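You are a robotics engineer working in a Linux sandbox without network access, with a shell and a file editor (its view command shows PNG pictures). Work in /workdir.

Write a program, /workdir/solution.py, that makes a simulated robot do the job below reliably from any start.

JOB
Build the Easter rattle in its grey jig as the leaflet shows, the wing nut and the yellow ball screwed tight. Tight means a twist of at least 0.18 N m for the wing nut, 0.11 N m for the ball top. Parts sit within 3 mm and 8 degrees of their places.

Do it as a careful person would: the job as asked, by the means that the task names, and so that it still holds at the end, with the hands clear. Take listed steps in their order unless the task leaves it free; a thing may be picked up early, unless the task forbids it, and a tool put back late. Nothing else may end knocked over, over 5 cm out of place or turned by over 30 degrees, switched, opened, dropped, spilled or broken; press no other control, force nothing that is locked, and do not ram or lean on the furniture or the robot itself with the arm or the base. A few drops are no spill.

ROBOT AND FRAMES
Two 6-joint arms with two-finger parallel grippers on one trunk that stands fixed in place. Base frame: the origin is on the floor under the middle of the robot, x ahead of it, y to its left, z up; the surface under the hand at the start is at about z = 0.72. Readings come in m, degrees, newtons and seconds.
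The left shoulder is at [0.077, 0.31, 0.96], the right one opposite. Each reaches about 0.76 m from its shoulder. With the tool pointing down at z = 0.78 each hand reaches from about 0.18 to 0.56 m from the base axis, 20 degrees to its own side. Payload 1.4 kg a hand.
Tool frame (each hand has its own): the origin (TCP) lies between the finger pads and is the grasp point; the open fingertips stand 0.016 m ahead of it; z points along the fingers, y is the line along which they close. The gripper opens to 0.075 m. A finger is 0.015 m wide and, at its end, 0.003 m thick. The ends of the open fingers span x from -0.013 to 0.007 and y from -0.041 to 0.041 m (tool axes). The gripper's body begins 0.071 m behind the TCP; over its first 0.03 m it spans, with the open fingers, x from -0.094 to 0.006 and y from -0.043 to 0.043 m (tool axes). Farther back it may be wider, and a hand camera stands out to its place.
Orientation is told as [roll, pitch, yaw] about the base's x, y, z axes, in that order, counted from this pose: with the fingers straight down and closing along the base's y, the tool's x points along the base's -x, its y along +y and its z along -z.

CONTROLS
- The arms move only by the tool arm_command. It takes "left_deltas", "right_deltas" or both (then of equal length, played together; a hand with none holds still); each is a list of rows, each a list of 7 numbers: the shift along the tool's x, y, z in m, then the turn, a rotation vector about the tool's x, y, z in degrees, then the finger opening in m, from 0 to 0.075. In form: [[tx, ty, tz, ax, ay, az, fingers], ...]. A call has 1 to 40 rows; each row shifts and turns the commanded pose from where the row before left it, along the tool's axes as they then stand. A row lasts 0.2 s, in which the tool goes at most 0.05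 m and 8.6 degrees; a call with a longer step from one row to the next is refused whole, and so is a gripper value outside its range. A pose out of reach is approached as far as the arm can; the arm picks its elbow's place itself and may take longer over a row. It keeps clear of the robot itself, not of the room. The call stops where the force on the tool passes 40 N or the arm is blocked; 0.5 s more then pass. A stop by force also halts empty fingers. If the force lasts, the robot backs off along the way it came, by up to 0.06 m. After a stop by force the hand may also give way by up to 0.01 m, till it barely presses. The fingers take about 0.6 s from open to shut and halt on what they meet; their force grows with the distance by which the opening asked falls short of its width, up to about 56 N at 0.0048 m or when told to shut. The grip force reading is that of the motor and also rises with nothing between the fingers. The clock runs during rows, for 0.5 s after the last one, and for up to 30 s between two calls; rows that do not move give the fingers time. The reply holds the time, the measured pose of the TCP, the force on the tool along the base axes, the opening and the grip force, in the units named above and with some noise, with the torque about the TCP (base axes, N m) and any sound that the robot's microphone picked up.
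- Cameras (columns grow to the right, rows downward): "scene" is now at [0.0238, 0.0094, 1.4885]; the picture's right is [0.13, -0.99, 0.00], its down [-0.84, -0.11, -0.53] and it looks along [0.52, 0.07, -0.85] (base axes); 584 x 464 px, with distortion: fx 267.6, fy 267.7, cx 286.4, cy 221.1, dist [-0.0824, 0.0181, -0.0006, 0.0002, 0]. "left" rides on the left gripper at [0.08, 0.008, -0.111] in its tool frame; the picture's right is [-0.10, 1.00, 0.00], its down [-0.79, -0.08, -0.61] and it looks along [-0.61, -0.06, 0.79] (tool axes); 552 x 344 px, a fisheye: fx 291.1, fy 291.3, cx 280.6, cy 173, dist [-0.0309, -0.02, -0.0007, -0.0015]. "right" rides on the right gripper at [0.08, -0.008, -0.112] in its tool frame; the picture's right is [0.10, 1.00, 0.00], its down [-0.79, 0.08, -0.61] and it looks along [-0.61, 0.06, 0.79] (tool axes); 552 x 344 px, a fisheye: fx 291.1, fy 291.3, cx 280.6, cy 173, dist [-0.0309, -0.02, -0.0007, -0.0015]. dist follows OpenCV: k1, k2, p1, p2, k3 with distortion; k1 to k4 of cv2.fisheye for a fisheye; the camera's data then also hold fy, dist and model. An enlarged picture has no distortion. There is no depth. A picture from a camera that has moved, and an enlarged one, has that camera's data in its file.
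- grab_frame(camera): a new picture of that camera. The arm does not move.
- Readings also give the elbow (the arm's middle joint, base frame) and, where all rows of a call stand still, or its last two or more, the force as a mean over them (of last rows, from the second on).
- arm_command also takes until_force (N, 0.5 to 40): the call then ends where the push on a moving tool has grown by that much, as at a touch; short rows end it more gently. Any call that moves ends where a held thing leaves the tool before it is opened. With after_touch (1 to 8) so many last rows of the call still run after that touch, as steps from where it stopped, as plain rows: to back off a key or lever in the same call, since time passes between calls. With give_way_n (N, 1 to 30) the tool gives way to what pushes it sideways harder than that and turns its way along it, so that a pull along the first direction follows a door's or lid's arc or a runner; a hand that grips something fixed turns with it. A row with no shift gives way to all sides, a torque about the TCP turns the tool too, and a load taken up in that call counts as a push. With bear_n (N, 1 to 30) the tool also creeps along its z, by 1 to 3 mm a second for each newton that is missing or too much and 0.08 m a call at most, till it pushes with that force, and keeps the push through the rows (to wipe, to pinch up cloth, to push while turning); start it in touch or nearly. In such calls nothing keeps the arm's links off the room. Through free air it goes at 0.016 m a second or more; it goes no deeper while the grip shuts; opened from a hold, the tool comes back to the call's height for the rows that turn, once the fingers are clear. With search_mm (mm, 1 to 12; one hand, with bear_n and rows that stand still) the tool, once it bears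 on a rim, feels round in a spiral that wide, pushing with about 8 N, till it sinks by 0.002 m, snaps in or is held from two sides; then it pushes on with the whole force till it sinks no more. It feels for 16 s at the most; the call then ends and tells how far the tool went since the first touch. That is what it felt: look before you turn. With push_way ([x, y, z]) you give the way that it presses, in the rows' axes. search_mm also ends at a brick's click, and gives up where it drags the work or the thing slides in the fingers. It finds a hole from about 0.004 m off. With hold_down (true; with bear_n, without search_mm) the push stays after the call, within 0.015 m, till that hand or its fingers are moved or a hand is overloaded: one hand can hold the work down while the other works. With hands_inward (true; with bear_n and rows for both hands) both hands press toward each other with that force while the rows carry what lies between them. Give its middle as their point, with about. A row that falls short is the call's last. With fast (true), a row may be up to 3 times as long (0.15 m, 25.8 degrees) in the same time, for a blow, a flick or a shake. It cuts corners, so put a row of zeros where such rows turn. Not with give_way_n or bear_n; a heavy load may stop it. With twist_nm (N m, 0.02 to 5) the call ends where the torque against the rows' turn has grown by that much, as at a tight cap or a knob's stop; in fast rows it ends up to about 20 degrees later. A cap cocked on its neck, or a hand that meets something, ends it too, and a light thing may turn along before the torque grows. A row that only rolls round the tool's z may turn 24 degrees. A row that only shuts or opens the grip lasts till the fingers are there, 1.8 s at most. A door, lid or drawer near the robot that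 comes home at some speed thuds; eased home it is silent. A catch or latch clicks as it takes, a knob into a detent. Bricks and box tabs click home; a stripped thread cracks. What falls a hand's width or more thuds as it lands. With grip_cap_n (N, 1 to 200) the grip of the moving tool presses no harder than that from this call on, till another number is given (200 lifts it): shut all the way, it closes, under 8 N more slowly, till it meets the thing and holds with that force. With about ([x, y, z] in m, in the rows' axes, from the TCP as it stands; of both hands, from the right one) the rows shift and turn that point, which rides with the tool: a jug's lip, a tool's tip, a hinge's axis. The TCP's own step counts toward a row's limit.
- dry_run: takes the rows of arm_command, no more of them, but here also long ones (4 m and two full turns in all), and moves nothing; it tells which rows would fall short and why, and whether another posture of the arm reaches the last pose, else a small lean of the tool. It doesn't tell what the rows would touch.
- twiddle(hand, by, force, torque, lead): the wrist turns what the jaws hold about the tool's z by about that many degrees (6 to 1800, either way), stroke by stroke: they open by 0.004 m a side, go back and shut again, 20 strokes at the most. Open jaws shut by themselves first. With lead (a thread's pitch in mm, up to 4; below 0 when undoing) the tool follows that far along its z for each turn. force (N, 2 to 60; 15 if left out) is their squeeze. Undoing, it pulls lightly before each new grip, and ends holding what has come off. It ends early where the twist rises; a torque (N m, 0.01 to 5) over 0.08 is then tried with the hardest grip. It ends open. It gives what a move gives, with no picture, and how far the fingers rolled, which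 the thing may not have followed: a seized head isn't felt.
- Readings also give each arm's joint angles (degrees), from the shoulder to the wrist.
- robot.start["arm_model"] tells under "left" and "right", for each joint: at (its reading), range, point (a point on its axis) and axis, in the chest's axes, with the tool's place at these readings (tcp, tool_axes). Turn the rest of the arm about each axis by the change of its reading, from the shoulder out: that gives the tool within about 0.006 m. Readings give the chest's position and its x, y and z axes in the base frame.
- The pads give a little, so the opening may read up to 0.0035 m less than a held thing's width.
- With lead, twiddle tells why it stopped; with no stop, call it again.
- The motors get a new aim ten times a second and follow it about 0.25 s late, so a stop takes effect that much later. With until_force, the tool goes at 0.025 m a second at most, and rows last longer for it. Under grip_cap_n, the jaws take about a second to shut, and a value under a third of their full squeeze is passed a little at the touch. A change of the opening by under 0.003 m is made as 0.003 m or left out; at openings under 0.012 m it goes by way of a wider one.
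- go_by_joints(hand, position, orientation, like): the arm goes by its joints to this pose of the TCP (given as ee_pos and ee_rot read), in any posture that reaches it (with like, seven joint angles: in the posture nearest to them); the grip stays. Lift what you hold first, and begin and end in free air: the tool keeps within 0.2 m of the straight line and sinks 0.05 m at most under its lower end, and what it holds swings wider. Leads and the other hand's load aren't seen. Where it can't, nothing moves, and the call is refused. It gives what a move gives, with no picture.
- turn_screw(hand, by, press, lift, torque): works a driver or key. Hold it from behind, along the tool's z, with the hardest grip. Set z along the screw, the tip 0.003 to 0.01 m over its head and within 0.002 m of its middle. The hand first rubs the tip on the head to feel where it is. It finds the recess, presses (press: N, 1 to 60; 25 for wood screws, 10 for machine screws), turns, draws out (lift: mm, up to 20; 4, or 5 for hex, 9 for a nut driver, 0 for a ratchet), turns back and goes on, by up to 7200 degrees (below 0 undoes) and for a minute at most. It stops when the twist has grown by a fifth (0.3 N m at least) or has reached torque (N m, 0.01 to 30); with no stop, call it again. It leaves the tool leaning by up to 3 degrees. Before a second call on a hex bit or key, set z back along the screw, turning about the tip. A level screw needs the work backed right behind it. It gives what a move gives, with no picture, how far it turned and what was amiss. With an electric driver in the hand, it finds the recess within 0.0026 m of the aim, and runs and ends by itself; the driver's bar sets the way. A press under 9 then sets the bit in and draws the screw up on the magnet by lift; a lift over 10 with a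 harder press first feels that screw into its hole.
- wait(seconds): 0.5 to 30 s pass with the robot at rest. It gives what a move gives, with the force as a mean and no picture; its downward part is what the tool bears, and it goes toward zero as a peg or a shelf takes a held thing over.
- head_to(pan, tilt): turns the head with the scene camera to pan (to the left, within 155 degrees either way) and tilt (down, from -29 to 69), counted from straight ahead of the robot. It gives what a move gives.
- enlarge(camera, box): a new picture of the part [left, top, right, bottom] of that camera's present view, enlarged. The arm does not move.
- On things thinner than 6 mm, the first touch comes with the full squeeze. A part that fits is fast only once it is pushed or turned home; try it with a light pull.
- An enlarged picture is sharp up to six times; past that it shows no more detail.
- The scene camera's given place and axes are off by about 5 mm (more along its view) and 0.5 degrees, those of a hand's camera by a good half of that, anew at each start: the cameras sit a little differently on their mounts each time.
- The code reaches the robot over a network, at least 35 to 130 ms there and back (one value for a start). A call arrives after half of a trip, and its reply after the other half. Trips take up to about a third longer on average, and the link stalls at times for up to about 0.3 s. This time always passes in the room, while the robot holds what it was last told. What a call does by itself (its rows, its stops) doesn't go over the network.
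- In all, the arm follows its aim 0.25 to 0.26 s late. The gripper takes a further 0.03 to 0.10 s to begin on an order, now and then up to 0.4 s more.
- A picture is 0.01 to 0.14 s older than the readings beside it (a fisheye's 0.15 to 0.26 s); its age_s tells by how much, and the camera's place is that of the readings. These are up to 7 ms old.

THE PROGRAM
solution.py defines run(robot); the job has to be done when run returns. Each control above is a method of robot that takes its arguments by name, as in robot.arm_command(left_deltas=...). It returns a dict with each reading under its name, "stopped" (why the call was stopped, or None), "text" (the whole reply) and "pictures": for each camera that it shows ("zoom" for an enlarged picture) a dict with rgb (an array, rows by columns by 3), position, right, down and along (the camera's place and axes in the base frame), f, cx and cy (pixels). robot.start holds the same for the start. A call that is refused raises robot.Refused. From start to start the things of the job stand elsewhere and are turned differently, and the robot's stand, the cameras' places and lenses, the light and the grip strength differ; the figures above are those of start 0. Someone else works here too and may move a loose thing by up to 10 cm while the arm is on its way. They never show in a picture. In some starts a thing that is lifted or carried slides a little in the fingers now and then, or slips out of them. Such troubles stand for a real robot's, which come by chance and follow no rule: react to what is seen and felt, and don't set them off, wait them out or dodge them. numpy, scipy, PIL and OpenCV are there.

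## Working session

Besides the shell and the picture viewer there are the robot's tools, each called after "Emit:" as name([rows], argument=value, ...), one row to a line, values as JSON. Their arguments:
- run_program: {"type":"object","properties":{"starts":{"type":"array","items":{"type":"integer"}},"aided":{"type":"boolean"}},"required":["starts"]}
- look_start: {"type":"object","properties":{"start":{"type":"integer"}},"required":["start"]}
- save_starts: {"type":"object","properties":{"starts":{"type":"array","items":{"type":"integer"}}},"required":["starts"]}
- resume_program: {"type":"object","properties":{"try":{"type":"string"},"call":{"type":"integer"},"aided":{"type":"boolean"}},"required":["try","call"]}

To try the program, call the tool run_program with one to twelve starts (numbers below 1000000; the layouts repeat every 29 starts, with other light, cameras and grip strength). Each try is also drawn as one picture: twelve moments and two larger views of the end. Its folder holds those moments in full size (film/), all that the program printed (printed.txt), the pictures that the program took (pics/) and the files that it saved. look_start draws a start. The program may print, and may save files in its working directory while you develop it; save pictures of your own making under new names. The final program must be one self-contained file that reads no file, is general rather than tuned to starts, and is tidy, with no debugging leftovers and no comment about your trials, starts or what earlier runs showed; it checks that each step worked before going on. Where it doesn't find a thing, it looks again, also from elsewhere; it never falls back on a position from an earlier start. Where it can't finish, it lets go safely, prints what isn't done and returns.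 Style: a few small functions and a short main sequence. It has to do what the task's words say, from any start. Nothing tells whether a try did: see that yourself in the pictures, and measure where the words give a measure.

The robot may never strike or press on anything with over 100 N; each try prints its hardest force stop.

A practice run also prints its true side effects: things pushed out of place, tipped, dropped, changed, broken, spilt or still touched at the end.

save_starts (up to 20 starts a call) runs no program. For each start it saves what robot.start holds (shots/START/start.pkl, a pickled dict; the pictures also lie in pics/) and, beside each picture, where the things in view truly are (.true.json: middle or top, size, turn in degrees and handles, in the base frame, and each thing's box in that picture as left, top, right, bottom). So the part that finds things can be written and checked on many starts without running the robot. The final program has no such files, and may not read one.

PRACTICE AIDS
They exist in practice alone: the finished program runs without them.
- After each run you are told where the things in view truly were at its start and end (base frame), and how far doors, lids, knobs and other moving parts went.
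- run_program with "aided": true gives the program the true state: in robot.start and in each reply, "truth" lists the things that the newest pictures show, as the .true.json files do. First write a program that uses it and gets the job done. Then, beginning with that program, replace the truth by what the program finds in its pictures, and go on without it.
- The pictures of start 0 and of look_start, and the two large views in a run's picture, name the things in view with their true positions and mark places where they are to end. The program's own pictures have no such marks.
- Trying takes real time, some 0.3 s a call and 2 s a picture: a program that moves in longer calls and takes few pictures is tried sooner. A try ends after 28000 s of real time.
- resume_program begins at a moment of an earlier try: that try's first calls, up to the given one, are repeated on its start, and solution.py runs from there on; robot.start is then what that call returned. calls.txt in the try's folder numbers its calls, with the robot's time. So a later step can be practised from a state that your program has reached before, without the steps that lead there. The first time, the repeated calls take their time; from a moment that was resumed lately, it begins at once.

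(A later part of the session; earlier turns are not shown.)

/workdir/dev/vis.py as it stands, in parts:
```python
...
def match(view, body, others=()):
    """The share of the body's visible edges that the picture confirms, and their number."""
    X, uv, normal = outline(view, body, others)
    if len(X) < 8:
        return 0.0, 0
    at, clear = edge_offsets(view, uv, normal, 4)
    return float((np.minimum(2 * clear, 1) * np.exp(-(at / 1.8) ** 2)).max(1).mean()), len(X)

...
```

Emit:
run_program(starts=[0,1,2,3,4,5,6,8,9,10,11,13])

```text
start 0: the program ran to its end; ended at 569 s after 491 calls; force stops 0; side effects: none; picture: runs/028_start0/film.png
truly, at the start (base frame, m): rattle handle middle [0.563, -0.235, 0.789], turned -117.0 degrees; plain cheek middle [0.488, 0.42, 0.751], turned -146.0 degrees; cog wheel middle [0.453, 0.203, 0.732], turned -121.0 degrees; slotted end block middle [0.401, 0.065, 0.733], turned -40.0 degrees; wooden reed middle [0.528, -0.324, 0.753], turned -117.0 degrees; painted cheek middle [0.343, 0.388, 0.738], turned -89.0 degrees; wing nut middle [0.573, 0.175, 0.727], turned -139.0 degrees; ball top middle [0.323, 0.212, 0.734], turned 169.0 degrees; cheek rest middle [0.388, 0.389, 0.727], turned -89.0 degrees; rattle parts block middle [0.518, -0.279, 0.735], turned -117.0 degrees
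truly, at the end (base frame, m): rattle handle middle [0.515, 0.119, 0.791], turned -90.0 degrees; plain cheek middle [0.516, 0.041, 0.827], turned -90.0 degrees; cog wheel middle [0.515, 0.119, 0.821], turned -180.0 degrees; slotted end block middle [0.516, -0.029, 0.821], turned -90.0 degrees; wooden reed middle [0.386, 0.071, 0.721], turned -90.0 degrees; painted cheek middle [0.343, 0.388, 0.738], turned -89.0 degrees; wing nut middle [0.369, -0.116, 0.727], turned -169.0 degrees; ball top middle [0.323, 0.212, 0.734], turned 169.0 degrees; rooster body middle [0.437, -0.545, 0.746], turned -90.0 degrees; cheek rest middle [0.388, 0.389, 0.727], turned -89.0 degrees; axle block middle [0.44, -0.69, 0.741], turned -90.0 degrees; cart wheel middle [0.56, -0.47, 0.769], turned -90.0 degrees; cart wheel middle [0.56, -0.535, 0.769], turned -90.0 degrees; linchpin middle [0.56, -0.595, 0.746], turned -90.0 degrees; wheel parts block middle [0.56, -0.585, 0.731], turned -90.0 degrees; linchpin middle [0.56, -0.645, 0.746], turned -90.0 degrees
trouble 472 no grasp reaches the reed
trouble 483 no grasp reaches the reed
trouble 491 no grasp reaches the reed
done 4 real 866s cpu 91s

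start 1: the program ran to its end; ended at 1165 s after 932 calls; force stops 0; side effects: none; picture: runs/028_start1/film.png
truly, at the start (base frame, m): rattle handle middle [0.45, -0.111, 0.789], turned -94.0 degrees; plain cheek middle [0.476, 0.573, 0.752], turned -39.0 degrees; cog wheel middle [0.326, 0.294, 0.732], turned 19.0 degrees; slotted end block middle [0.574, 0.335, 0.733], turned -2.0 degrees; wooden reed middle [0.454, -0.207, 0.753], turned -94.0 degrees; painted cheek middle [0.339, 0.488, 0.738], turned -90.0 degrees; wing nut middle [0.391, 0.17, 0.727], turned 177.0 degrees; ball top middle [0.535, -0.128, 0.734], turned -17.0 degrees; rooster body middle [0.437, -0.445, 0.746], turned -90.0 degrees; axle block middle [0.44, -0.59, 0.741], turned -90.0 degrees; cart wheel middle [0.56, -0.435, 0.769], turned -90.0 degrees; cart wheel middle [0.56, -0.37, 0.769], turned -90.0 degrees; linchpin middle [0.56, -0.495, 0.746], turned -90.0 degrees; linchpin middle [0.56, -0.545, 0.746], turned -90.0 degrees; wheel parts block middle [0.56, -0.485, 0.731], turned -90.0 degrees; cheek rest middle [0.384, 0.488, 0.727], turned -90.0 degrees
truly, at the end (base frame, m): rattle handle middle [0.515, 0.221, 0.791], turned -90.0 degrees; plain cheek middle [0.515, 0.143, 0.827], turned -90.0 degrees; cog wheel middle [0.516, 0.221, 0.821], turned -90.0 degrees; slotted end block middle [0.514, 0.073, 0.821], turned -90.0 degrees; wooden reed middle [0.514, 0.141, 0.82], turned -90.0 degrees; painted cheek middle [0.515, 0.143, 0.837], turned -90.0 degrees; wing nut middle [0.44, 0.057, 0.726], turned 178.0 degrees; ball top middle [0.535, -0.128, 0.734], turned -17.0 degrees; rooster body middle [0.437, -0.445, 0.746], turned -90.0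 degrees; cheek rest middle [0.384, 0.488, 0.727], turned -90.0 degrees; axle block middle [0.44, -0.59, 0.741], turned -90.0 degrees; cart wheel middle [0.56, -0.435, 0.769], turned -90.0 degrees; linchpin middle [0.56, -0.495, 0.746], turned -90.0 degrees; linchpin middle [0.56, -0.545, 0.746], turned -90.0 degrees; cart wheel middle [0.56, -0.37, 0.769], turned -90.0 degrees; drawbar grip middle [0.56, -0.595, 0.755], turned -90.0 degrees
trouble 293 the plain does not go into its place
trouble 802 the nut does not show in its place
trouble 928 no grasp reaches the nut
done 6 real 1899s cpu 193s

start 2: the program did not end by itself; ended at 808 s after 781 calls; force stops 0; side effects: none; picture: runs/028_start2/film.png
truly, at the start (base frame, m): rattle handle middle [0.379, -0.185, 0.789], turned -84.0 degrees; plain cheek middle [0.576, 0.224, 0.756], turned -47.0 degrees; cog wheel middle [0.335, 0.093, 0.732], turned 11.0 degrees; slotted end block middle [0.348, -0.05, 0.733], turned 142.0 degrees; wooden reed middle [0.4, -0.278, 0.753], turned -84.0 degrees; painted cheek middle [0.428, 0.202, 0.738], turned -83.0 degrees; wing nut middle [0.333, 0.219, 0.727], turned -117.0 degrees; ball top middle [0.617, -0.058, 0.734], turned 3.0 degrees; rattle parts block middle [0.366, -0.247, 0.735], turned -84.0 degrees; cheek rest middle [0.473, 0.208, 0.727], turned -83.0 degrees
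truly, at the end (base frame, m): rattle handle middle [0.515, 0.07, 0.791], turned -90.0 degrees; plain cheek middle [0.54, -0.412, 0.759], turned 99.0 degrees; cog wheel middle [0.798, -0.129, 0.735], turned -158.0 degrees; slotted end block middle [0.515, -0.079, 0.813], turned -90.0 degrees; wooden reed middle [0.515, -0.01, 0.796], turned 90.0 degrees; painted cheek middle [0.428, 0.202, 0.738], turned -83.0 degrees; wing nut middle [0.333, 0.219, 0.727], turned -117.0 degrees; ball top middle [0.617, -0.058, 0.734], turned 3.0 degrees; rattle parts block middle [0.367, -0.247, 0.735], turned -83.0 degrees; candelabrum leaflet middle [0.781, -0.19, 0.853], turned 90.0 degrees; rooster body middle [0.437, -0.595, 0.746], turned -90.0 degrees; cheek rest middle [0.473, 0.208, 0.727], turned -83.0 degrees; cart wheel middle [0.56, -0.52, 0.769], turned -81.0 degrees; axle block middle [0.44, -0.74, 0.741], turned -90.0 degrees; cart wheel middle [0.56, -0.585, 0.769], turned -47.0 degrees; linchpin middle [0.56, -0.645, 0.746], turned -90.0 degrees
trouble 452 the block does not go into its place
trouble 746 no grasp reaches the reed

start 3: the program ran to its end; ended at 1255 s after 982 calls; force stops 0; side effects: none; picture: runs/028_start3/film.png
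truly, at the start (base frame, m): rattle handle middle [0.478, -0.137, 0.789], turned -98.0 degrees; plain cheek middle [0.608, 0.489, 0.756], turned -5.0 degrees; cog wheel middle [0.452, -0.032, 0.732], turned 155.0 degrees; slotted end block middle [0.576, -0.135, 0.733], turned -135.0 degrees; wooden reed middle [0.474, -0.233, 0.753], turned -98.0 degrees; painted cheek middle [0.464, 0.487, 0.738], turned -105.0 degrees; wing nut middle [0.399, 0.284, 0.727], turned -45.0 degrees; ball top middle [0.433, 0.074, 0.734], turned 53.0 degrees; rooster body middle [0.487, -0.495, 0.746], turned -90.0 degrees; axle block middle [0.49, -0.64, 0.741], turned -90.0 degrees; cart wheel middle [0.61, -0.485, 0.769], turned -90.0 degrees; cart wheel middle [0.61, -0.42, 0.769], turned -90.0 degrees; rattle parts block middle [0.449, -0.194, 0.735], turned -98.0 degrees; linchpin middle [0.61, -0.545, 0.746], turned -90.0 degrees; wheel parts block middle [0.61, -0.535, 0.731], turned -90.0 degrees; linchpin middle [0.61, -0.595, 0.746], turned -90.0 degrees
truly, at the end (base frame, m): rattle handle middle [0.565, 0.171, 0.791], turned -90.0 degrees; plain cheek middle [0.565, 0.093, 0.827], turned -90.0 degrees; cog wheel middle [0.565, 0.171, 0.821], turned 179.0 degrees; slotted end block middle [0.565, 0.023, 0.821], turned -90.0 degrees; wooden reed middle [0.433, -0.017, 0.721], turned 150.0 degrees; painted cheek middle [0.464, 0.488, 0.738], turned -105.0 degrees; wing nut middle [0.399, 0.284, 0.727], turned -45.0 degrees; ball top middle [0.433, 0.074, 0.734], turned 53.0 degrees; rattle parts block middle [0.449, -0.194, 0.735], turned -98.0 degrees; cart wheel middle [0.61, -0.42, 0.769], turned -90.0 degrees; cart wheel middle [0.61, -0.485, 0.769], turned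 -90.0 degrees; rooster body middle [0.487, -0.495, 0.746], turned -90.0 degrees; linchpin middle [0.61, -0.545, 0.746], turned -90.0 degrees; wheel parts block middle [0.61, -0.535, 0.731], turned -90.0 degrees; linchpin middle [0.61, -0.595, 0.746], turned -90.0 degrees; candelabrum leaflet middle [0.831, -0.09, 0.853], turned 90.0 degrees
~~~~^^^^^^^^^^^^^^^^^^^^^^^^^^^^^^^^^^^^^^^^^^^^^^^^^^^^^^^^^^^^^^^^^^^^^^^^^^^^^^^
cv2.error: OpenCV(4.12.0) /io/opencv/modules/imgproc/src/imgwarp.cpp:1713: error: (-215:Assertion failed) dst.cols < SHRT_MAX && dst.rows < SHRT_MAX && src.cols < SHRT_MAX && src.rows < SHRT_MAX in function 'remap'


done 4 real 1670s cpu 164s

start 4: the program ran to its end; ended at 1309 s after 1099 calls; force stops 0; side effects: rattle nut is still touched; picture: runs/028_start4/film.png
truly, at the start (base frame, m): rattle handle middle [0.465, -0.165, 0.789], turned -92.0 degrees; plain cheek middle [0.525, 0.354, 0.761], turned 78.0 degrees; cog wheel middle [0.622, 0.232, 0.732], turned 86.0 degrees; slotted end block middle [0.61, 0.161, 0.733], turned 23.0 degrees; wooden reed middle [0.471, -0.26, 0.753], turned -92.0 degrees; painted cheek middle [0.455, 0.416, 0.738], turned -111.0 degrees; wing nut middle [0.381, 0.171, 0.727], turned -48.0 degrees; ball top middle [0.381, 0.066, 0.734], turned -148.0 degrees; rattle parts block middle [0.443, -0.224, 0.735], turned -92.0 degrees; cheek rest middle [0.497, 0.4, 0.727], turned -111.0 degrees
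truly, at the end (base frame, m): rattle handle middle [0.514, 0.12, 0.791], turned -90.0 degrees; plain cheek middle [0.515, 0.043, 0.829], turned -86.0 degrees; cog wheel middle [0.514, 0.121, 0.824], turned 0.0 degrees; slotted end block middle [0.52, -0.027, 0.824], turned -86.0 degrees; wooden reed middle [0.516, 0.04, 0.822], turned -87.0 degrees; painted cheek middle [0.515, 0.043, 0.842], turned -88.0 degrees; wing nut middle [0.227, -0.489, 0.952], turned 41.0 degrees; ball top middle [0.381, 0.066, 0.734], turned -148.0 degrees; rooster body middle [0.437, -0.545, 0.746], turned -90.0 degrees; axle block middle [0.44, -0.69, 0.741], turned -90.0 degrees; cart wheel middle [0.56, -0.47, 0.769], turned -90.0 degrees; cart wheel middle [0.56, -0.535, 0.769], turned -90.0 degrees; rattle parts block middle [0.442, -0.224, 0.735], turned -92.0 degrees; linchpin middle [0.56, -0.595, 0.746], turned -90.0 degrees; cheek rest middle [0.497, 0.4, 0.727], turned -111.0 degrees; wheel parts block middle [0.56, -0.585, 0.731], turned -90.0 degrees
trouble 510 the left arm was stopped: stopped in row 7 (left hand): the held thing left the tool; the commanded pose is now the measured one
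trouble 900 the nut does not go into its place
trouble 1096 the nut does not go into its place
done 6 real 2521s cpu 254s

start 5: the program ran to its end; ended at 1464 s after 1260 calls; force stops 0; side effects: rattle nut is still touched; picture: runs/028_start5/film.png
truly, at the start (base frame, m): rattle handle middle [0.531, -0.101, 0.789], turned -124.0 degrees; plain cheek middle [0.561, 0.439, 0.761], turned 105.0 degrees; cog wheel middle [0.63, 0.073, 0.732], turned 38.0 degrees; slotted end block middle [0.384, 0.269, 0.733], turned 174.0 degrees; wooden reed middle [0.486, -0.185, 0.753], turned -124.0 degrees; painted cheek middle [0.478, 0.535, 0.738], turned -116.0 degrees; wing nut middle [0.344, 0.399, 0.727], turned 28.0 degrees; ball top middle [0.371, 0.043, 0.734], turned -132.0 degrees; rattle parts block middle [0.481, -0.139, 0.735], turned -124.0 degrees; cheek rest middle [0.518, 0.516, 0.727], turned -116.0 degrees
truly, at the end (base frame, m): rattle handle middle [0.515, 0.22, 0.791], turned 180.0 degrees; plain cheek middle [0.515, 0.141, 0.827], turned -90.0 degrees; cog wheel middle [0.515, 0.22, 0.821], turned -180.0 degrees; slotted end block middle [0.515, 0.071, 0.821], turned -90.0 degrees; wooden reed middle [0.516, 0.14, 0.82], turned -90.0 degrees; painted cheek middle [0.515, 0.141, 0.837], turned -90.0 degrees; wing nut middle [0.183, 0.513, 0.938], turned 150.0 degrees; ball top middle [0.371, 0.043, 0.734], turned -132.0 degrees; rooster body middle [0.437, -0.445, 0.746], turned -90.0 degrees; axle block middle [0.44, -0.59, 0.741], turned -90.0 degrees; cart wheel middle [0.56, -0.435, 0.769], turned -90.0 degrees; linchpin middle [0.56, -0.495, 0.746], turned -90.0 degrees; linchpin middle [0.56, -0.545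, 0.746], turned -90.0 degrees; cheek rest middle [0.518, 0.516, 0.727], turned -116.0 degrees; drawbar grip middle [0.56, -0.595, 0.755], turned -90.0 degrees; cart wheel middle [0.56, -0.37, 0.769], turned -90.0 degrees
trouble 863 the nut does not go into its place
trouble 1060 the nut does not go into its place
trouble 1257 the nut does not go into its place
done 6 real 3531s cpu 272s

start 6: the program ran to its end; ended at 1434 s after 1184 calls; force stops 0; side effects: rattle nut is still touched; picture: runs/028_start6/film.png
truly, at the start (base frame, m): rattle handle middle [0.498, -0.207, 0.789], turned -92.0 degrees; plain cheek middle [0.548, 0.256, 0.751], turned -106.0 degrees; cog wheel middle [0.433, 0.202, 0.732], turned 26.0 degrees; slotted end block middle [0.376, 0.072, 0.733], turned 109.0 degrees; wooden reed middle [0.506, -0.302, 0.753], turned -92.0 degrees; painted cheek middle [0.354, 0.349, 0.738], turned -79.0 degrees; wing nut middle [0.632, -0.001, 0.727], turned -79.0 degrees; ball top middle [0.324, 0.168, 0.734], turned 170.0 degrees; cheek rest middle [0.398, 0.358, 0.727], turned -79.0 degrees; rattle parts block middle [0.477, -0.266, 0.735], turned -92.0 degrees
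truly, at the end (base frame, m): rattle handle middle [0.516, 0.119, 0.791], turned -90.0 degrees; plain cheek middle [0.546, 0.045, 0.806], turned -68.0 degrees; cog wheel middle [0.031, 0.222, 0.068], turned 117.0 degrees; slotted end block middle [0.567, -0.006, 0.762], turned -68.0 degrees; wooden reed middle [0.547, 0.047, 0.798], turned 110.0 degrees; painted cheek middle [0.56, -0.111, 0.751], turned 79.0 degrees; wing nut middle [0.237, -0.486, 0.945], turned -142.0 degrees; ball top middle [0.324, 0.168, 0.734], turned 170.0 degrees; rooster body middle [0.437, -0.545, 0.746], turned -90.0 degrees; cheek rest middle [0.398, 0.358, 0.727], turned -79.0 degrees; axle block middle [0.44, -0.69, 0.741], turned -90.0 degrees; cart wheel middle [0.56, -0.47, 0.769], turned -90.0 degrees; cart wheel middle [0.56, -0.535, 0.769], turned -90.0 degrees; rattle parts block middle [0.477, -0.267, 0.735], turned -91.0 degrees; linchpin middle [0.56, -0.595, 0.746], turned -90.0 degrees; wheel parts block middle [0.56, -0.585, 0.731], turned -90.0 degrees
trouble 871 the nut does not go into its place
trouble 1065 the nut does not go into its place
trouble 1181 the nut does not show in the hand
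done 6 real 3080s cpu 281s

start 8: the program ran to its end; ended at 1857 s after 1495 calls; force stops 0; side effects: none; picture: runs/028_start8/film.png
truly, at the start (base frame, m): rattle handle middle [0.494, -0.077, 0.789], turned -92.0 degrees; plain cheek middle [0.535, 0.491, 0.751], turned 1.0 degrees; cog wheel middle [0.521, 0.354, 0.732], turned -26.0 degrees; slotted end block middle [0.414, 0.267, 0.733], turned -87.0 degrees; wooden reed middle [0.501, -0.173, 0.753], turned -92.0 degrees; painted cheek middle [0.392, 0.506, 0.738], turned -93.0 degrees; wing nut middle [0.439, 0.2, 0.727], turned -159.0 degrees; ball top middle [0.666, 0.14, 0.734], turned -133.0 degrees; rattle parts block middle [0.472, -0.137, 0.735], turned -92.0 degrees; cheek rest middle [0.437, 0.504, 0.727], turned -93.0 degrees
truly, at the end (base frame, m): rattle handle middle [0.564, 0.221, 0.791], turned -90.0 degrees; plain cheek middle [0.54, 0.148, 0.83], turned -108.0 degrees; cog wheel middle [0.564, 0.221, 0.821], turned -2.0 degrees; slotted end block middle [0.518, 0.081, 0.826], turned -107.0 degrees; wooden reed middle [0.54, 0.146, 0.823], turned -109.0 degrees; painted cheek middle [0.539, 0.148, 0.841], turned -108.0 degrees; wing nut middle [0.513, 0.067, 0.857], turned -58.0 degrees; ball top middle [0.432, 0.078, 0.734], turned -158.0 degrees; rooster body middle [0.487, -0.445, 0.746], turned -90.0 degrees; cheek rest middle [0.437, 0.504, 0.727], turned -93.0 degrees; axle block middle [0.49, -0.59, 0.741], turned -90.0 degrees; cart wheel middle [0.61, -0.435, 0.769], turned -90.0 degrees; linchpin middle [0.61, -0.495, 0.746], turned -90.0 degrees; linchpin middle [0.61, -0.545, 0.746], turned -90.0 degrees; cart wheel middle [0.61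, -0.37, 0.769], turned -90.0 degrees; drawbar grip middle [0.61, -0.595, 0.755], turned -90.0 degrees
trouble 795 the nut does not go into its place
trouble 1114 the nut does not go into its place
trouble 1492 the nut does not show in its place
done 6 real 3724s cpu 291s

start 9: the program ran to its end; ended at 1849 s after 1377 calls; force stops 0; side effects: rattle upper is still touched; picture: runs/028_start9/film.png
truly, at the start (base frame, m): rattle handle middle [0.409, -0.238, 0.789], turned -96.0 degrees; plain cheek middle [0.559, 0.388, 0.761], turned 111.0 degrees; cog wheel middle [0.347, 0.203, 0.732], turned 3.0 degrees; slotted end block middle [0.391, 0.013, 0.733], turned 117.0 degrees; wooden reed middle [0.409, -0.334, 0.753], turned -96.0 degrees; painted cheek middle [0.494, 0.317, 0.738], turned -72.0 degrees; wing nut middle [0.634, 0.037, 0.727], turned -127.0 degrees; ball top middle [0.556, 0.169, 0.734], turned -33.0 degrees; rattle parts block middle [0.383, -0.296, 0.735], turned -96.0 degrees; cheek rest middle [0.537, 0.331, 0.727], turned -72.0 degrees
truly, at the end (base frame, m): rattle handle middle [0.515, 0.069, 0.791], turned -90.0 degrees; plain cheek middle [0.515, -0.009, 0.827], turned -90.0 degrees; cog wheel middle [0.515, 0.068, 0.821], turned 0.0 degrees; slotted end block middle [0.516, -0.08, 0.821], turned -90.0 degrees; wooden reed middle [0.515, -0.013, 0.82], turned 91.0 degrees; painted cheek middle [0.207, 0.508, 0.951], turned 55.0 degrees; wing nut middle [0.669, 0.051, 0.727], turned -21.0 degrees; ball top middle [0.556, 0.169, 0.734], turned -33.0 degrees; rooster body middle [0.437, -0.595, 0.746], turned -90.0 degrees; rattle parts block middle [0.382, -0.296, 0.735], turned -96.0 degrees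; axle block middle [0.44, -0.74, 0.741], turned -90.0 degrees; cart wheel middle [0.56, -0.52, 0.769], turned -90.0 degrees; cart wheel middle [0.56, -0.585, 0.769], turned -90.0 degrees; linchpin middle [0.56, -0.645, 0.746], turned -90.0 degrees; cheek rest middle [0.537, 0.331, 0.727], turned -72.0 degrees; wheel parts block middle [0.56, -0.635, 0.731], turned -90.0 degrees
trouble 998 the painted does not go into its place
trouble 1186 the painted does not go into its place
trouble 1374 the painted does not go into its place
done 5 real 3493s cpu 303s

start 10: the program ran to its end; ended at 1106 s after 1015 calls; force stops 0; side effects: none; picture: runs/028_start10/film.png
truly, at the start (base frame, m): rattle handle middle [0.547, -0.271, 0.789], turned -115.0 degrees; plain cheek middle [0.562, 0.418, 0.755], turned -106.0 degrees; cog wheel middle [0.418, 0.163, 0.732], turned -64.0 degrees; slotted end block middle [0.384, -0.093, 0.733], turned -10.0 degrees; wooden reed middle [0.515, -0.361, 0.753], turned -115.0 degrees; painted cheek middle [0.433, 0.351, 0.738], turned -81.0 degrees; wing nut middle [0.603, 0.117, 0.727], turned -127.0 degrees; ball top middle [0.421, -0.01, 0.734], turned -132.0 degrees; cheek rest middle [0.478, 0.358, 0.727], turned -81.0 degrees; rattle parts block middle [0.503, -0.316, 0.735], turned -115.0 degrees; cart wheel middle [0.56, -0.52, 0.769], turned -90.0 degrees
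truly, at the end (base frame, m): rattle handle middle [0.515, 0.07, 0.791], turned -90.0 degrees; plain cheek middle [0.515, -0.007, 0.827], turned -90.0 degrees; cog wheel middle [0.515, 0.07, 0.821], turned -90.0 degrees; slotted end block middle [0.515, -0.077, 0.821], turned -90.0 degrees; wooden reed middle [0.515, -0.01, 0.82], turned -90.0 degrees; painted cheek middle [0.515, -0.008, 0.837], turned -90.0 degrees; wing nut middle [0.514, -0.093, 0.856], turned -13.0 degrees; ball top middle [0.417, -0.017, 0.734], turned -129.0 degrees; rooster body middle [0.437, -0.595, 0.746], turned -90.0 degrees; cheek rest middle [0.478, 0.358, 0.727], turned -81.0 degrees; axle block middle [0.44, -0.74, 0.741], turned -90.0 degrees; cart wheel middle [0.56, -0.52, 0.769], turned -90.0 degrees; cart wheel middle [0.56, -0.585, 0.769], turned -90.0 degrees; rattle parts block middle [0.502, -0.316, 0.735], turned -115.0 degrees; linchpin middle [0.56, -0.645, 0.746], turned -90.0 degrees
trouble 969 the nut does not go into its place
trouble 972 the right arm was stopped: stopped in row 4 (right hand): the held thing left the tool; the commanded pose is now the measured one
trouble 1011 no grasp reaches the nut
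done 6 real 2238s cpu 240s

start 11: the program ran to its end; ended at 1086 s after 908 calls; force stops 0; side effects: rattle nut is still touched; picture: runs/028_start11/film.png
truly, at the start (base frame, m): rattle handle middle [0.497, -0.067, 0.789], turned -81.0 degrees; plain cheek middle [0.616, 0.296, 0.751], turned -179.0 degrees; cog wheel middle [0.362, 0.169, 0.732], turned 96.0 degrees; slotted end block middle [0.44, 0.141, 0.733], turned 163.0 degrees; wooden reed middle [0.522, -0.159, 0.753], turned -81.0 degrees; painted cheek middle [0.397, 0.48, 0.738], turned -75.0 degrees; wing nut middle [0.511, 0.025, 0.727], turned 76.0 degrees; ball top middle [0.39, 0.31, 0.734], turned -95.0 degrees; rattle parts block middle [0.487, -0.13, 0.735], turned -81.0 degrees; rooster body middle [0.487, -0.445, 0.746], turned -90.0 degrees
truly, at the end (base frame, m): rattle handle middle [0.565, 0.22, 0.791], turned 0.0 degrees; plain cheek middle [0.565, 0.141, 0.827], turned -90.0 degrees; cog wheel middle [0.565, 0.219, 0.821], turned 90.0 degrees; slotted end block middle [0.566, 0.071, 0.821], turned -89.0 degrees; wooden reed middle [0.564, 0.138, 0.82], turned -89.0 degrees; painted cheek middle [0.565, 0.142, 0.837], turned -90.0 degrees; wing nut middle [0.169, 0.524, 0.938], turned 153.0 degrees; ball top middle [0.39, 0.31, 0.734], turned -95.0 degrees; rooster body middle [0.487, -0.445, 0.746], turned -90.0 degrees; axle block middle [0.49, -0.59, 0.741], turned -90.0 degrees; cheek rest middle [0.44, 0.492, 0.727], turned -75.0 degrees; cart wheel middle [0.61, -0.435, 0.769], turned -90.0 degrees; linchpin middle [0.61, -0.495, 0.746], turned -90.0 degrees; linchpin middle [0.61, -0.545, 0.746], turned -90.0 degrees; cart wheel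 middle [0.61, -0.37, 0.769], turned -90.0 degrees; drawbar grip middle [0.61, -0.595, 0.755], turned -90.0 degrees
trouble 552 the left arm was stopped: stopped in row 5 (left hand): the held thing left the tool; the commanded pose is now the measured one
trouble 676 no grasp reaches the nut
trouble 905 the nut does not go into its place
done 6 real 1985s cpu 205s

start 13: the program did not end by itself; ended at 728 s after 693 calls; force stops 0; side effects: none; picture: runs/028_start13/film.png
truly, at the start (base frame, m): rattle handle middle [0.295, -0.379, 0.789], turned -107.0 degrees; plain cheek middle [0.721, -0.124, 0.761], turned 14.0 degrees; cog wheel middle [0.493, -0.161, 0.732], turned -151.0 degrees; slotted end block middle [0.477, -0.433, 0.733], turned -122.0 degrees; wooden reed middle [0.277, -0.473, 0.753], turned -107.0 degrees; painted cheek middle [0.664, -0.012, 0.738], turned -129.0 degrees; wing nut middle [0.527, -0.35, 0.727], turned 104.0 degrees; ball top middle [0.362, -0.216, 0.734], turned 89.0 degrees; rattle parts block middle [0.259, -0.431, 0.735], turned -107.0 degrees; cart wheel middle [0.205, -0.658, 0.769], turned -135.0 degrees; rooster body middle [0.065, -0.623, 0.746], turned -135.0 degrees
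truly, at the end (base frame, m): rattle handle middle [0.59, -0.209, 0.791], turned 45.0 degrees; plain cheek middle [0.535, -0.264, 0.827], turned -135.0 degrees; cog wheel middle [0.591, -0.209, 0.82], turned -135.0 degrees; slotted end block middle [0.485, -0.313, 0.821], turned -136.0 degrees; wooden reed middle [0.533, -0.265, 0.82], turned 45.0 degrees; painted cheek middle [0.535, -0.264, 0.837], turned -135.0 degrees; ball top middle [0.362, -0.216, 0.734], turned 89.0 degrees; rattle parts block middle [0.258, -0.431, 0.735], turned -107.0 degrees; candelabrum leaflet middle [0.595, -0.581, 0.853], turned 45.0 degrees; cart wheel middle [0.205, -0.658, 0.769], turned -135.0 degrees; rooster body middle [0.065, -0.623, 0.746], turned -135.0 degrees; cart wheel middle [0.159, -0.704, 0.769], turned -135.0 degrees
trouble 662 the painted does not go into its place
```

```bash
cd /workdir/dev
cat > ovw.py <<'EOF'
"""one line a try: ovw.py RUN [starts]"""
import sys,re,glob
for d in sorted(glob.glob(f'/workdir/runs/{sys.argv[1]}_start*'),key=lambda d:int(d.split('start')[1])):
    n=d.split('start')[1]
    if len(sys.argv)>2 and n not in sys.argv[2:]: continue
    out=[]; its=0
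    for l in open(d+'/log.txt'):
        m=re.match(r'\[(\d+) (\d+)s\] (.*)',l)
        if not m: continue
        t=m[3]
        if t.startswith('thread'): its+=1
        elif t.startswith('=='):
            if its: out[-1]+=f'x{its}'; its=0
            w=t.split()[1:]
            if w[0]=='pick': out.append(f"{m[1]}:{w[1][0].upper()}{w[2]}")
            elif w[0]=='thread_on': out.append('T')
            elif w[0]=='set_down': out.append('down')
            elif w[0]=='TROUBLE': out.append(f'!{m[1]}')
            elif w[0] in('scout','screw'): out.append(f'{m[1]}:{w[0]}')
    if its: out[-1]+=f'x{its}'
    print(f'S{n}',' '.join(out))
EOF
python ovw.py 028; tail -3 ../runs/028_start2/log.txt | cut -c1-200; tail -3 ../runs/028_start13/log.txt | cut -c1-200; tail -5 ../runs/028_start13/printed.txt | cut -c1-200
```

```text
S0 16:scout 16:Lnut down 44:Rhandle Tx25 150:Lplain down 181:Lplain Tx15 254:Lcog Tx24 352:Lblock Tx16 425:Rreed down 453:Lreed 468:scout !472 !483 !491
S1 16:scout 16:Lhandle Tx16 91:Lplain down 119:Lplain Tx50 !293 down 316:Lplain Tx15 389:Lcog Tx20 474:Lblock Tx13 539:Lreed Tx20 624:Lpainted Tx26 728:Lnut Tx10 783:screw !802 813:Rnut down 841:scout 845:Lnut 853:Lnut 867:scout 871:Rnut 879:Lnut 897:scout 905:Lnut 924:scout !928
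S2 16:scout 16:Lhandle Tx21 105:Lplain Tx18 187:Lcog Tx22 278:Rblock Tx50 !452 down 474:Rblock Tx21 562:Rreed Tx15 632:Rreed Tx15 702:Rreed 708:scout 723:scout 723:Rreed 738:scout !746 758:Rreed 773:scout
S3 16:scout 16:Lhandle Tx37 155:Lplain 161:Lplain down 186:Lplain Tx35 319:Lcog Tx37 458:Rblock Tx13 528:Rreed down 555:Lreed 573:scout 588:scout 588:Rreed 600:scout 615:scout 615:Rreed 630:scout 646:scout 646:Rreed 658:scout 674:scout 674:Rreed 686:scout 702:scout 702:Rreed 714:scout 729:scout 729:Rreed 742:scout 757:scout 757:Rreed 769:scout 784:scout 784:Rreed 797:scout 812:scout 812:Rreed 825:scout 841:scout 841:Rreed 853:scout 868:scout 868:Rreed 874:Rreed 880:Rreed 892:scout 907:scout 907:Rreed 919:scout 935:scout 935:Rreed 948:scout 963:scout 963:Rreed 978:scout
S4 16:scout 16:Rhandle Tx23 110:Lplain Tx16 186:Lcog Tx32 307:Lblock 313:scout 317:Lblock down 343:Lblock Tx23 440:Rreed Tx9 495:Lpainted !510 521:Lpainted down 546:Lpainted Tx21 635:Lnut down 659:Lnut Tx12 723:Rnut Tx50 !900 down 922:Rnut Tx50 !1096
S5 16:scout 16:Lhandle Tx27 125:Lplain down 150:Lplain Tx22 241:Lcog Tx28 353:Lblock Tx19 435:Rreed Tx22 531:Lpainted Tx18 615:Lnut Tx16 689:Lnut Tx50 !863 down 886:Lnut Tx50 !1060 down 1083:Lnut Tx50 !1257
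S6 16:scout 16:Rhandle Tx20 102:Lplain Tx26 212:Lcog Tx20 297:Lblock down 322:Rblock Tx22 416:Rreed Tx11 475:Lpainted Tx48 647:Rnut down 673:Lnut 692:scout 696:Rnut Tx50 !871 down 894:Rnut Tx50 !1065 down 1091:Rnut Tx14 1158:Rnut T !1181
S8 16:scout 16:Lball down 43:Lhandle Tx19 128:Lplain Tx15 198:Lcog Tx19 280:Lblock Tx12 341:Lreed Tx13 408:Lreed Tx12 469:Lreed Tx15 539:Lpainted Tx11 599:Lnut down 624:Lnut Tx50 !795 down 819:Lnut Tx9 871:Lnut Tx15 942:Lnut Tx50 !1114 down 1136:Lnut Tx9 1188:screw !1492
S9 16:scout 16:Lnut 31:scout 35:Rhandle Tx25 138:Lplain down 167:Lplain down 195:Lplain down 220:Lplain down 248:Lplain down 272:Lplain down 296:Lplain 300:Lplain down 327:Lplain down 351:Lplain down 379:Lplain down 406:Lplain down 430:Lplain down 455:Lplain down 479:Lplain down 505:Lplain down 529:Lplain Tx10 585:Lcog Tx12 649:Rblock Tx28 762:Rreed Tx12 824:Lpainted Tx50 !998 1012:Lpainted Tx50 !1186 1200:Lpainted Tx50 !1374
S10 16:scout 16:Rhandle Tx29 128:Lplain down 155:Rplain Tx18 240:Lcog Tx22 336:Rblock Tx20 424:Rreed Tx17 503:Lpainted Tx31 624:Rpainted Tx14 695:Lnut down 724:Rnut Tx14 798:Rnut Tx50 !969 down !972 991:scout 996:Rnut 1007:scout !1011
S11 16:scout 16:Lhandle Tx13 80:Lplain down 104:Lplain 110:scout 114:Lplain down 139:Lplain Tx18 221:Lcog Tx23 315:Lblock Tx22 406:Lreed Tx15 476:Lreed Tx12 537:Lpainted T !552 563:Lpainted Tx23 657:Lnut 672:scout !676 687:Lnut 693:Lnut 707:scout 711:Rnut 727:scout 734:Lnut Tx50 !905
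S13 16:scout 16:Rhandle Tx16 89:Rplain down 120:Rplain Tx20 209:Rcog Tx16 283:Rblock Tx21 371:Rreed Tx17 447:Rpainted Tx6 491:Rpainted Tx50 !662 684:scout
[779 806s]    l 24 at [ 495.8 -139.2  926.4] lead [-1.   0.5 -2.6  0.2  0.1 -0.1] F [ 0.4 -0.2  0.5] M [-3. -1.  0.] w74.6 g0   
[780 808s]    l 4 at [ 495.5 -139.3  852.4] lead [-0.7  0.7 -0.4  0.   0.1 -0.1] F [ 2.1 -1.3 -0.1] M [2. 0. 2.] w74.6 g0   
[781 808s]   round fingers 0.65 0.1/0.1; jig 0.63 2.8/0.9; rack 0.95 1.3/0.5
[691 726s]    r 29 at [ 346.8 -325.7  946.5] lead [ 0.2  0.2  1.5 -0.  -0.   0.1] F [ 0.4 -0.1 -0.2] M [ 3.  0. -2.] w75.0 g0   
[692 728s]    r 6 at [ 347.3 -324.7  835.8] lead [-0.1 -0.8  0.4 -0.3  0.5  0.1] F [ 0.1 -0.6  1.1] M [ 4.  4. -1.] w75.0 g0   
[693 728s]   round fingers 0.77 0.1/0.1; rack 0.78 7.8/2.6; jig 0.90 0.5/0.1
trouble 662 the painted does not go into its place
```

```bash
cd /workdir; wc -l src/*.py; ls; ls dev
```

```text
  279 src/a_geometry.py
  331 src/b_vision.py
  155 src/c_plan.py
  198 src/d_arm.py
  514 src/e_task.py
 1477 total
dev
pics
runs
shots
solution.py
src
start0
__pycache__
ba.py
build.py
ck.py
data.py
dbg.py
det.py
ed.py
ex.py
kin.py
lv.py
models.py
mont.py
ovw.py
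rattle.py
showlog.py
showshots.py
t1.py
t10.py
t11.py
t12.py
t13.py
t14.py
t15.py
t16.py
t2.py
t3.py
t4.py
t5.py
t6.py
t7.py
t8.py
t9.py
vis.py
wrap.py
```

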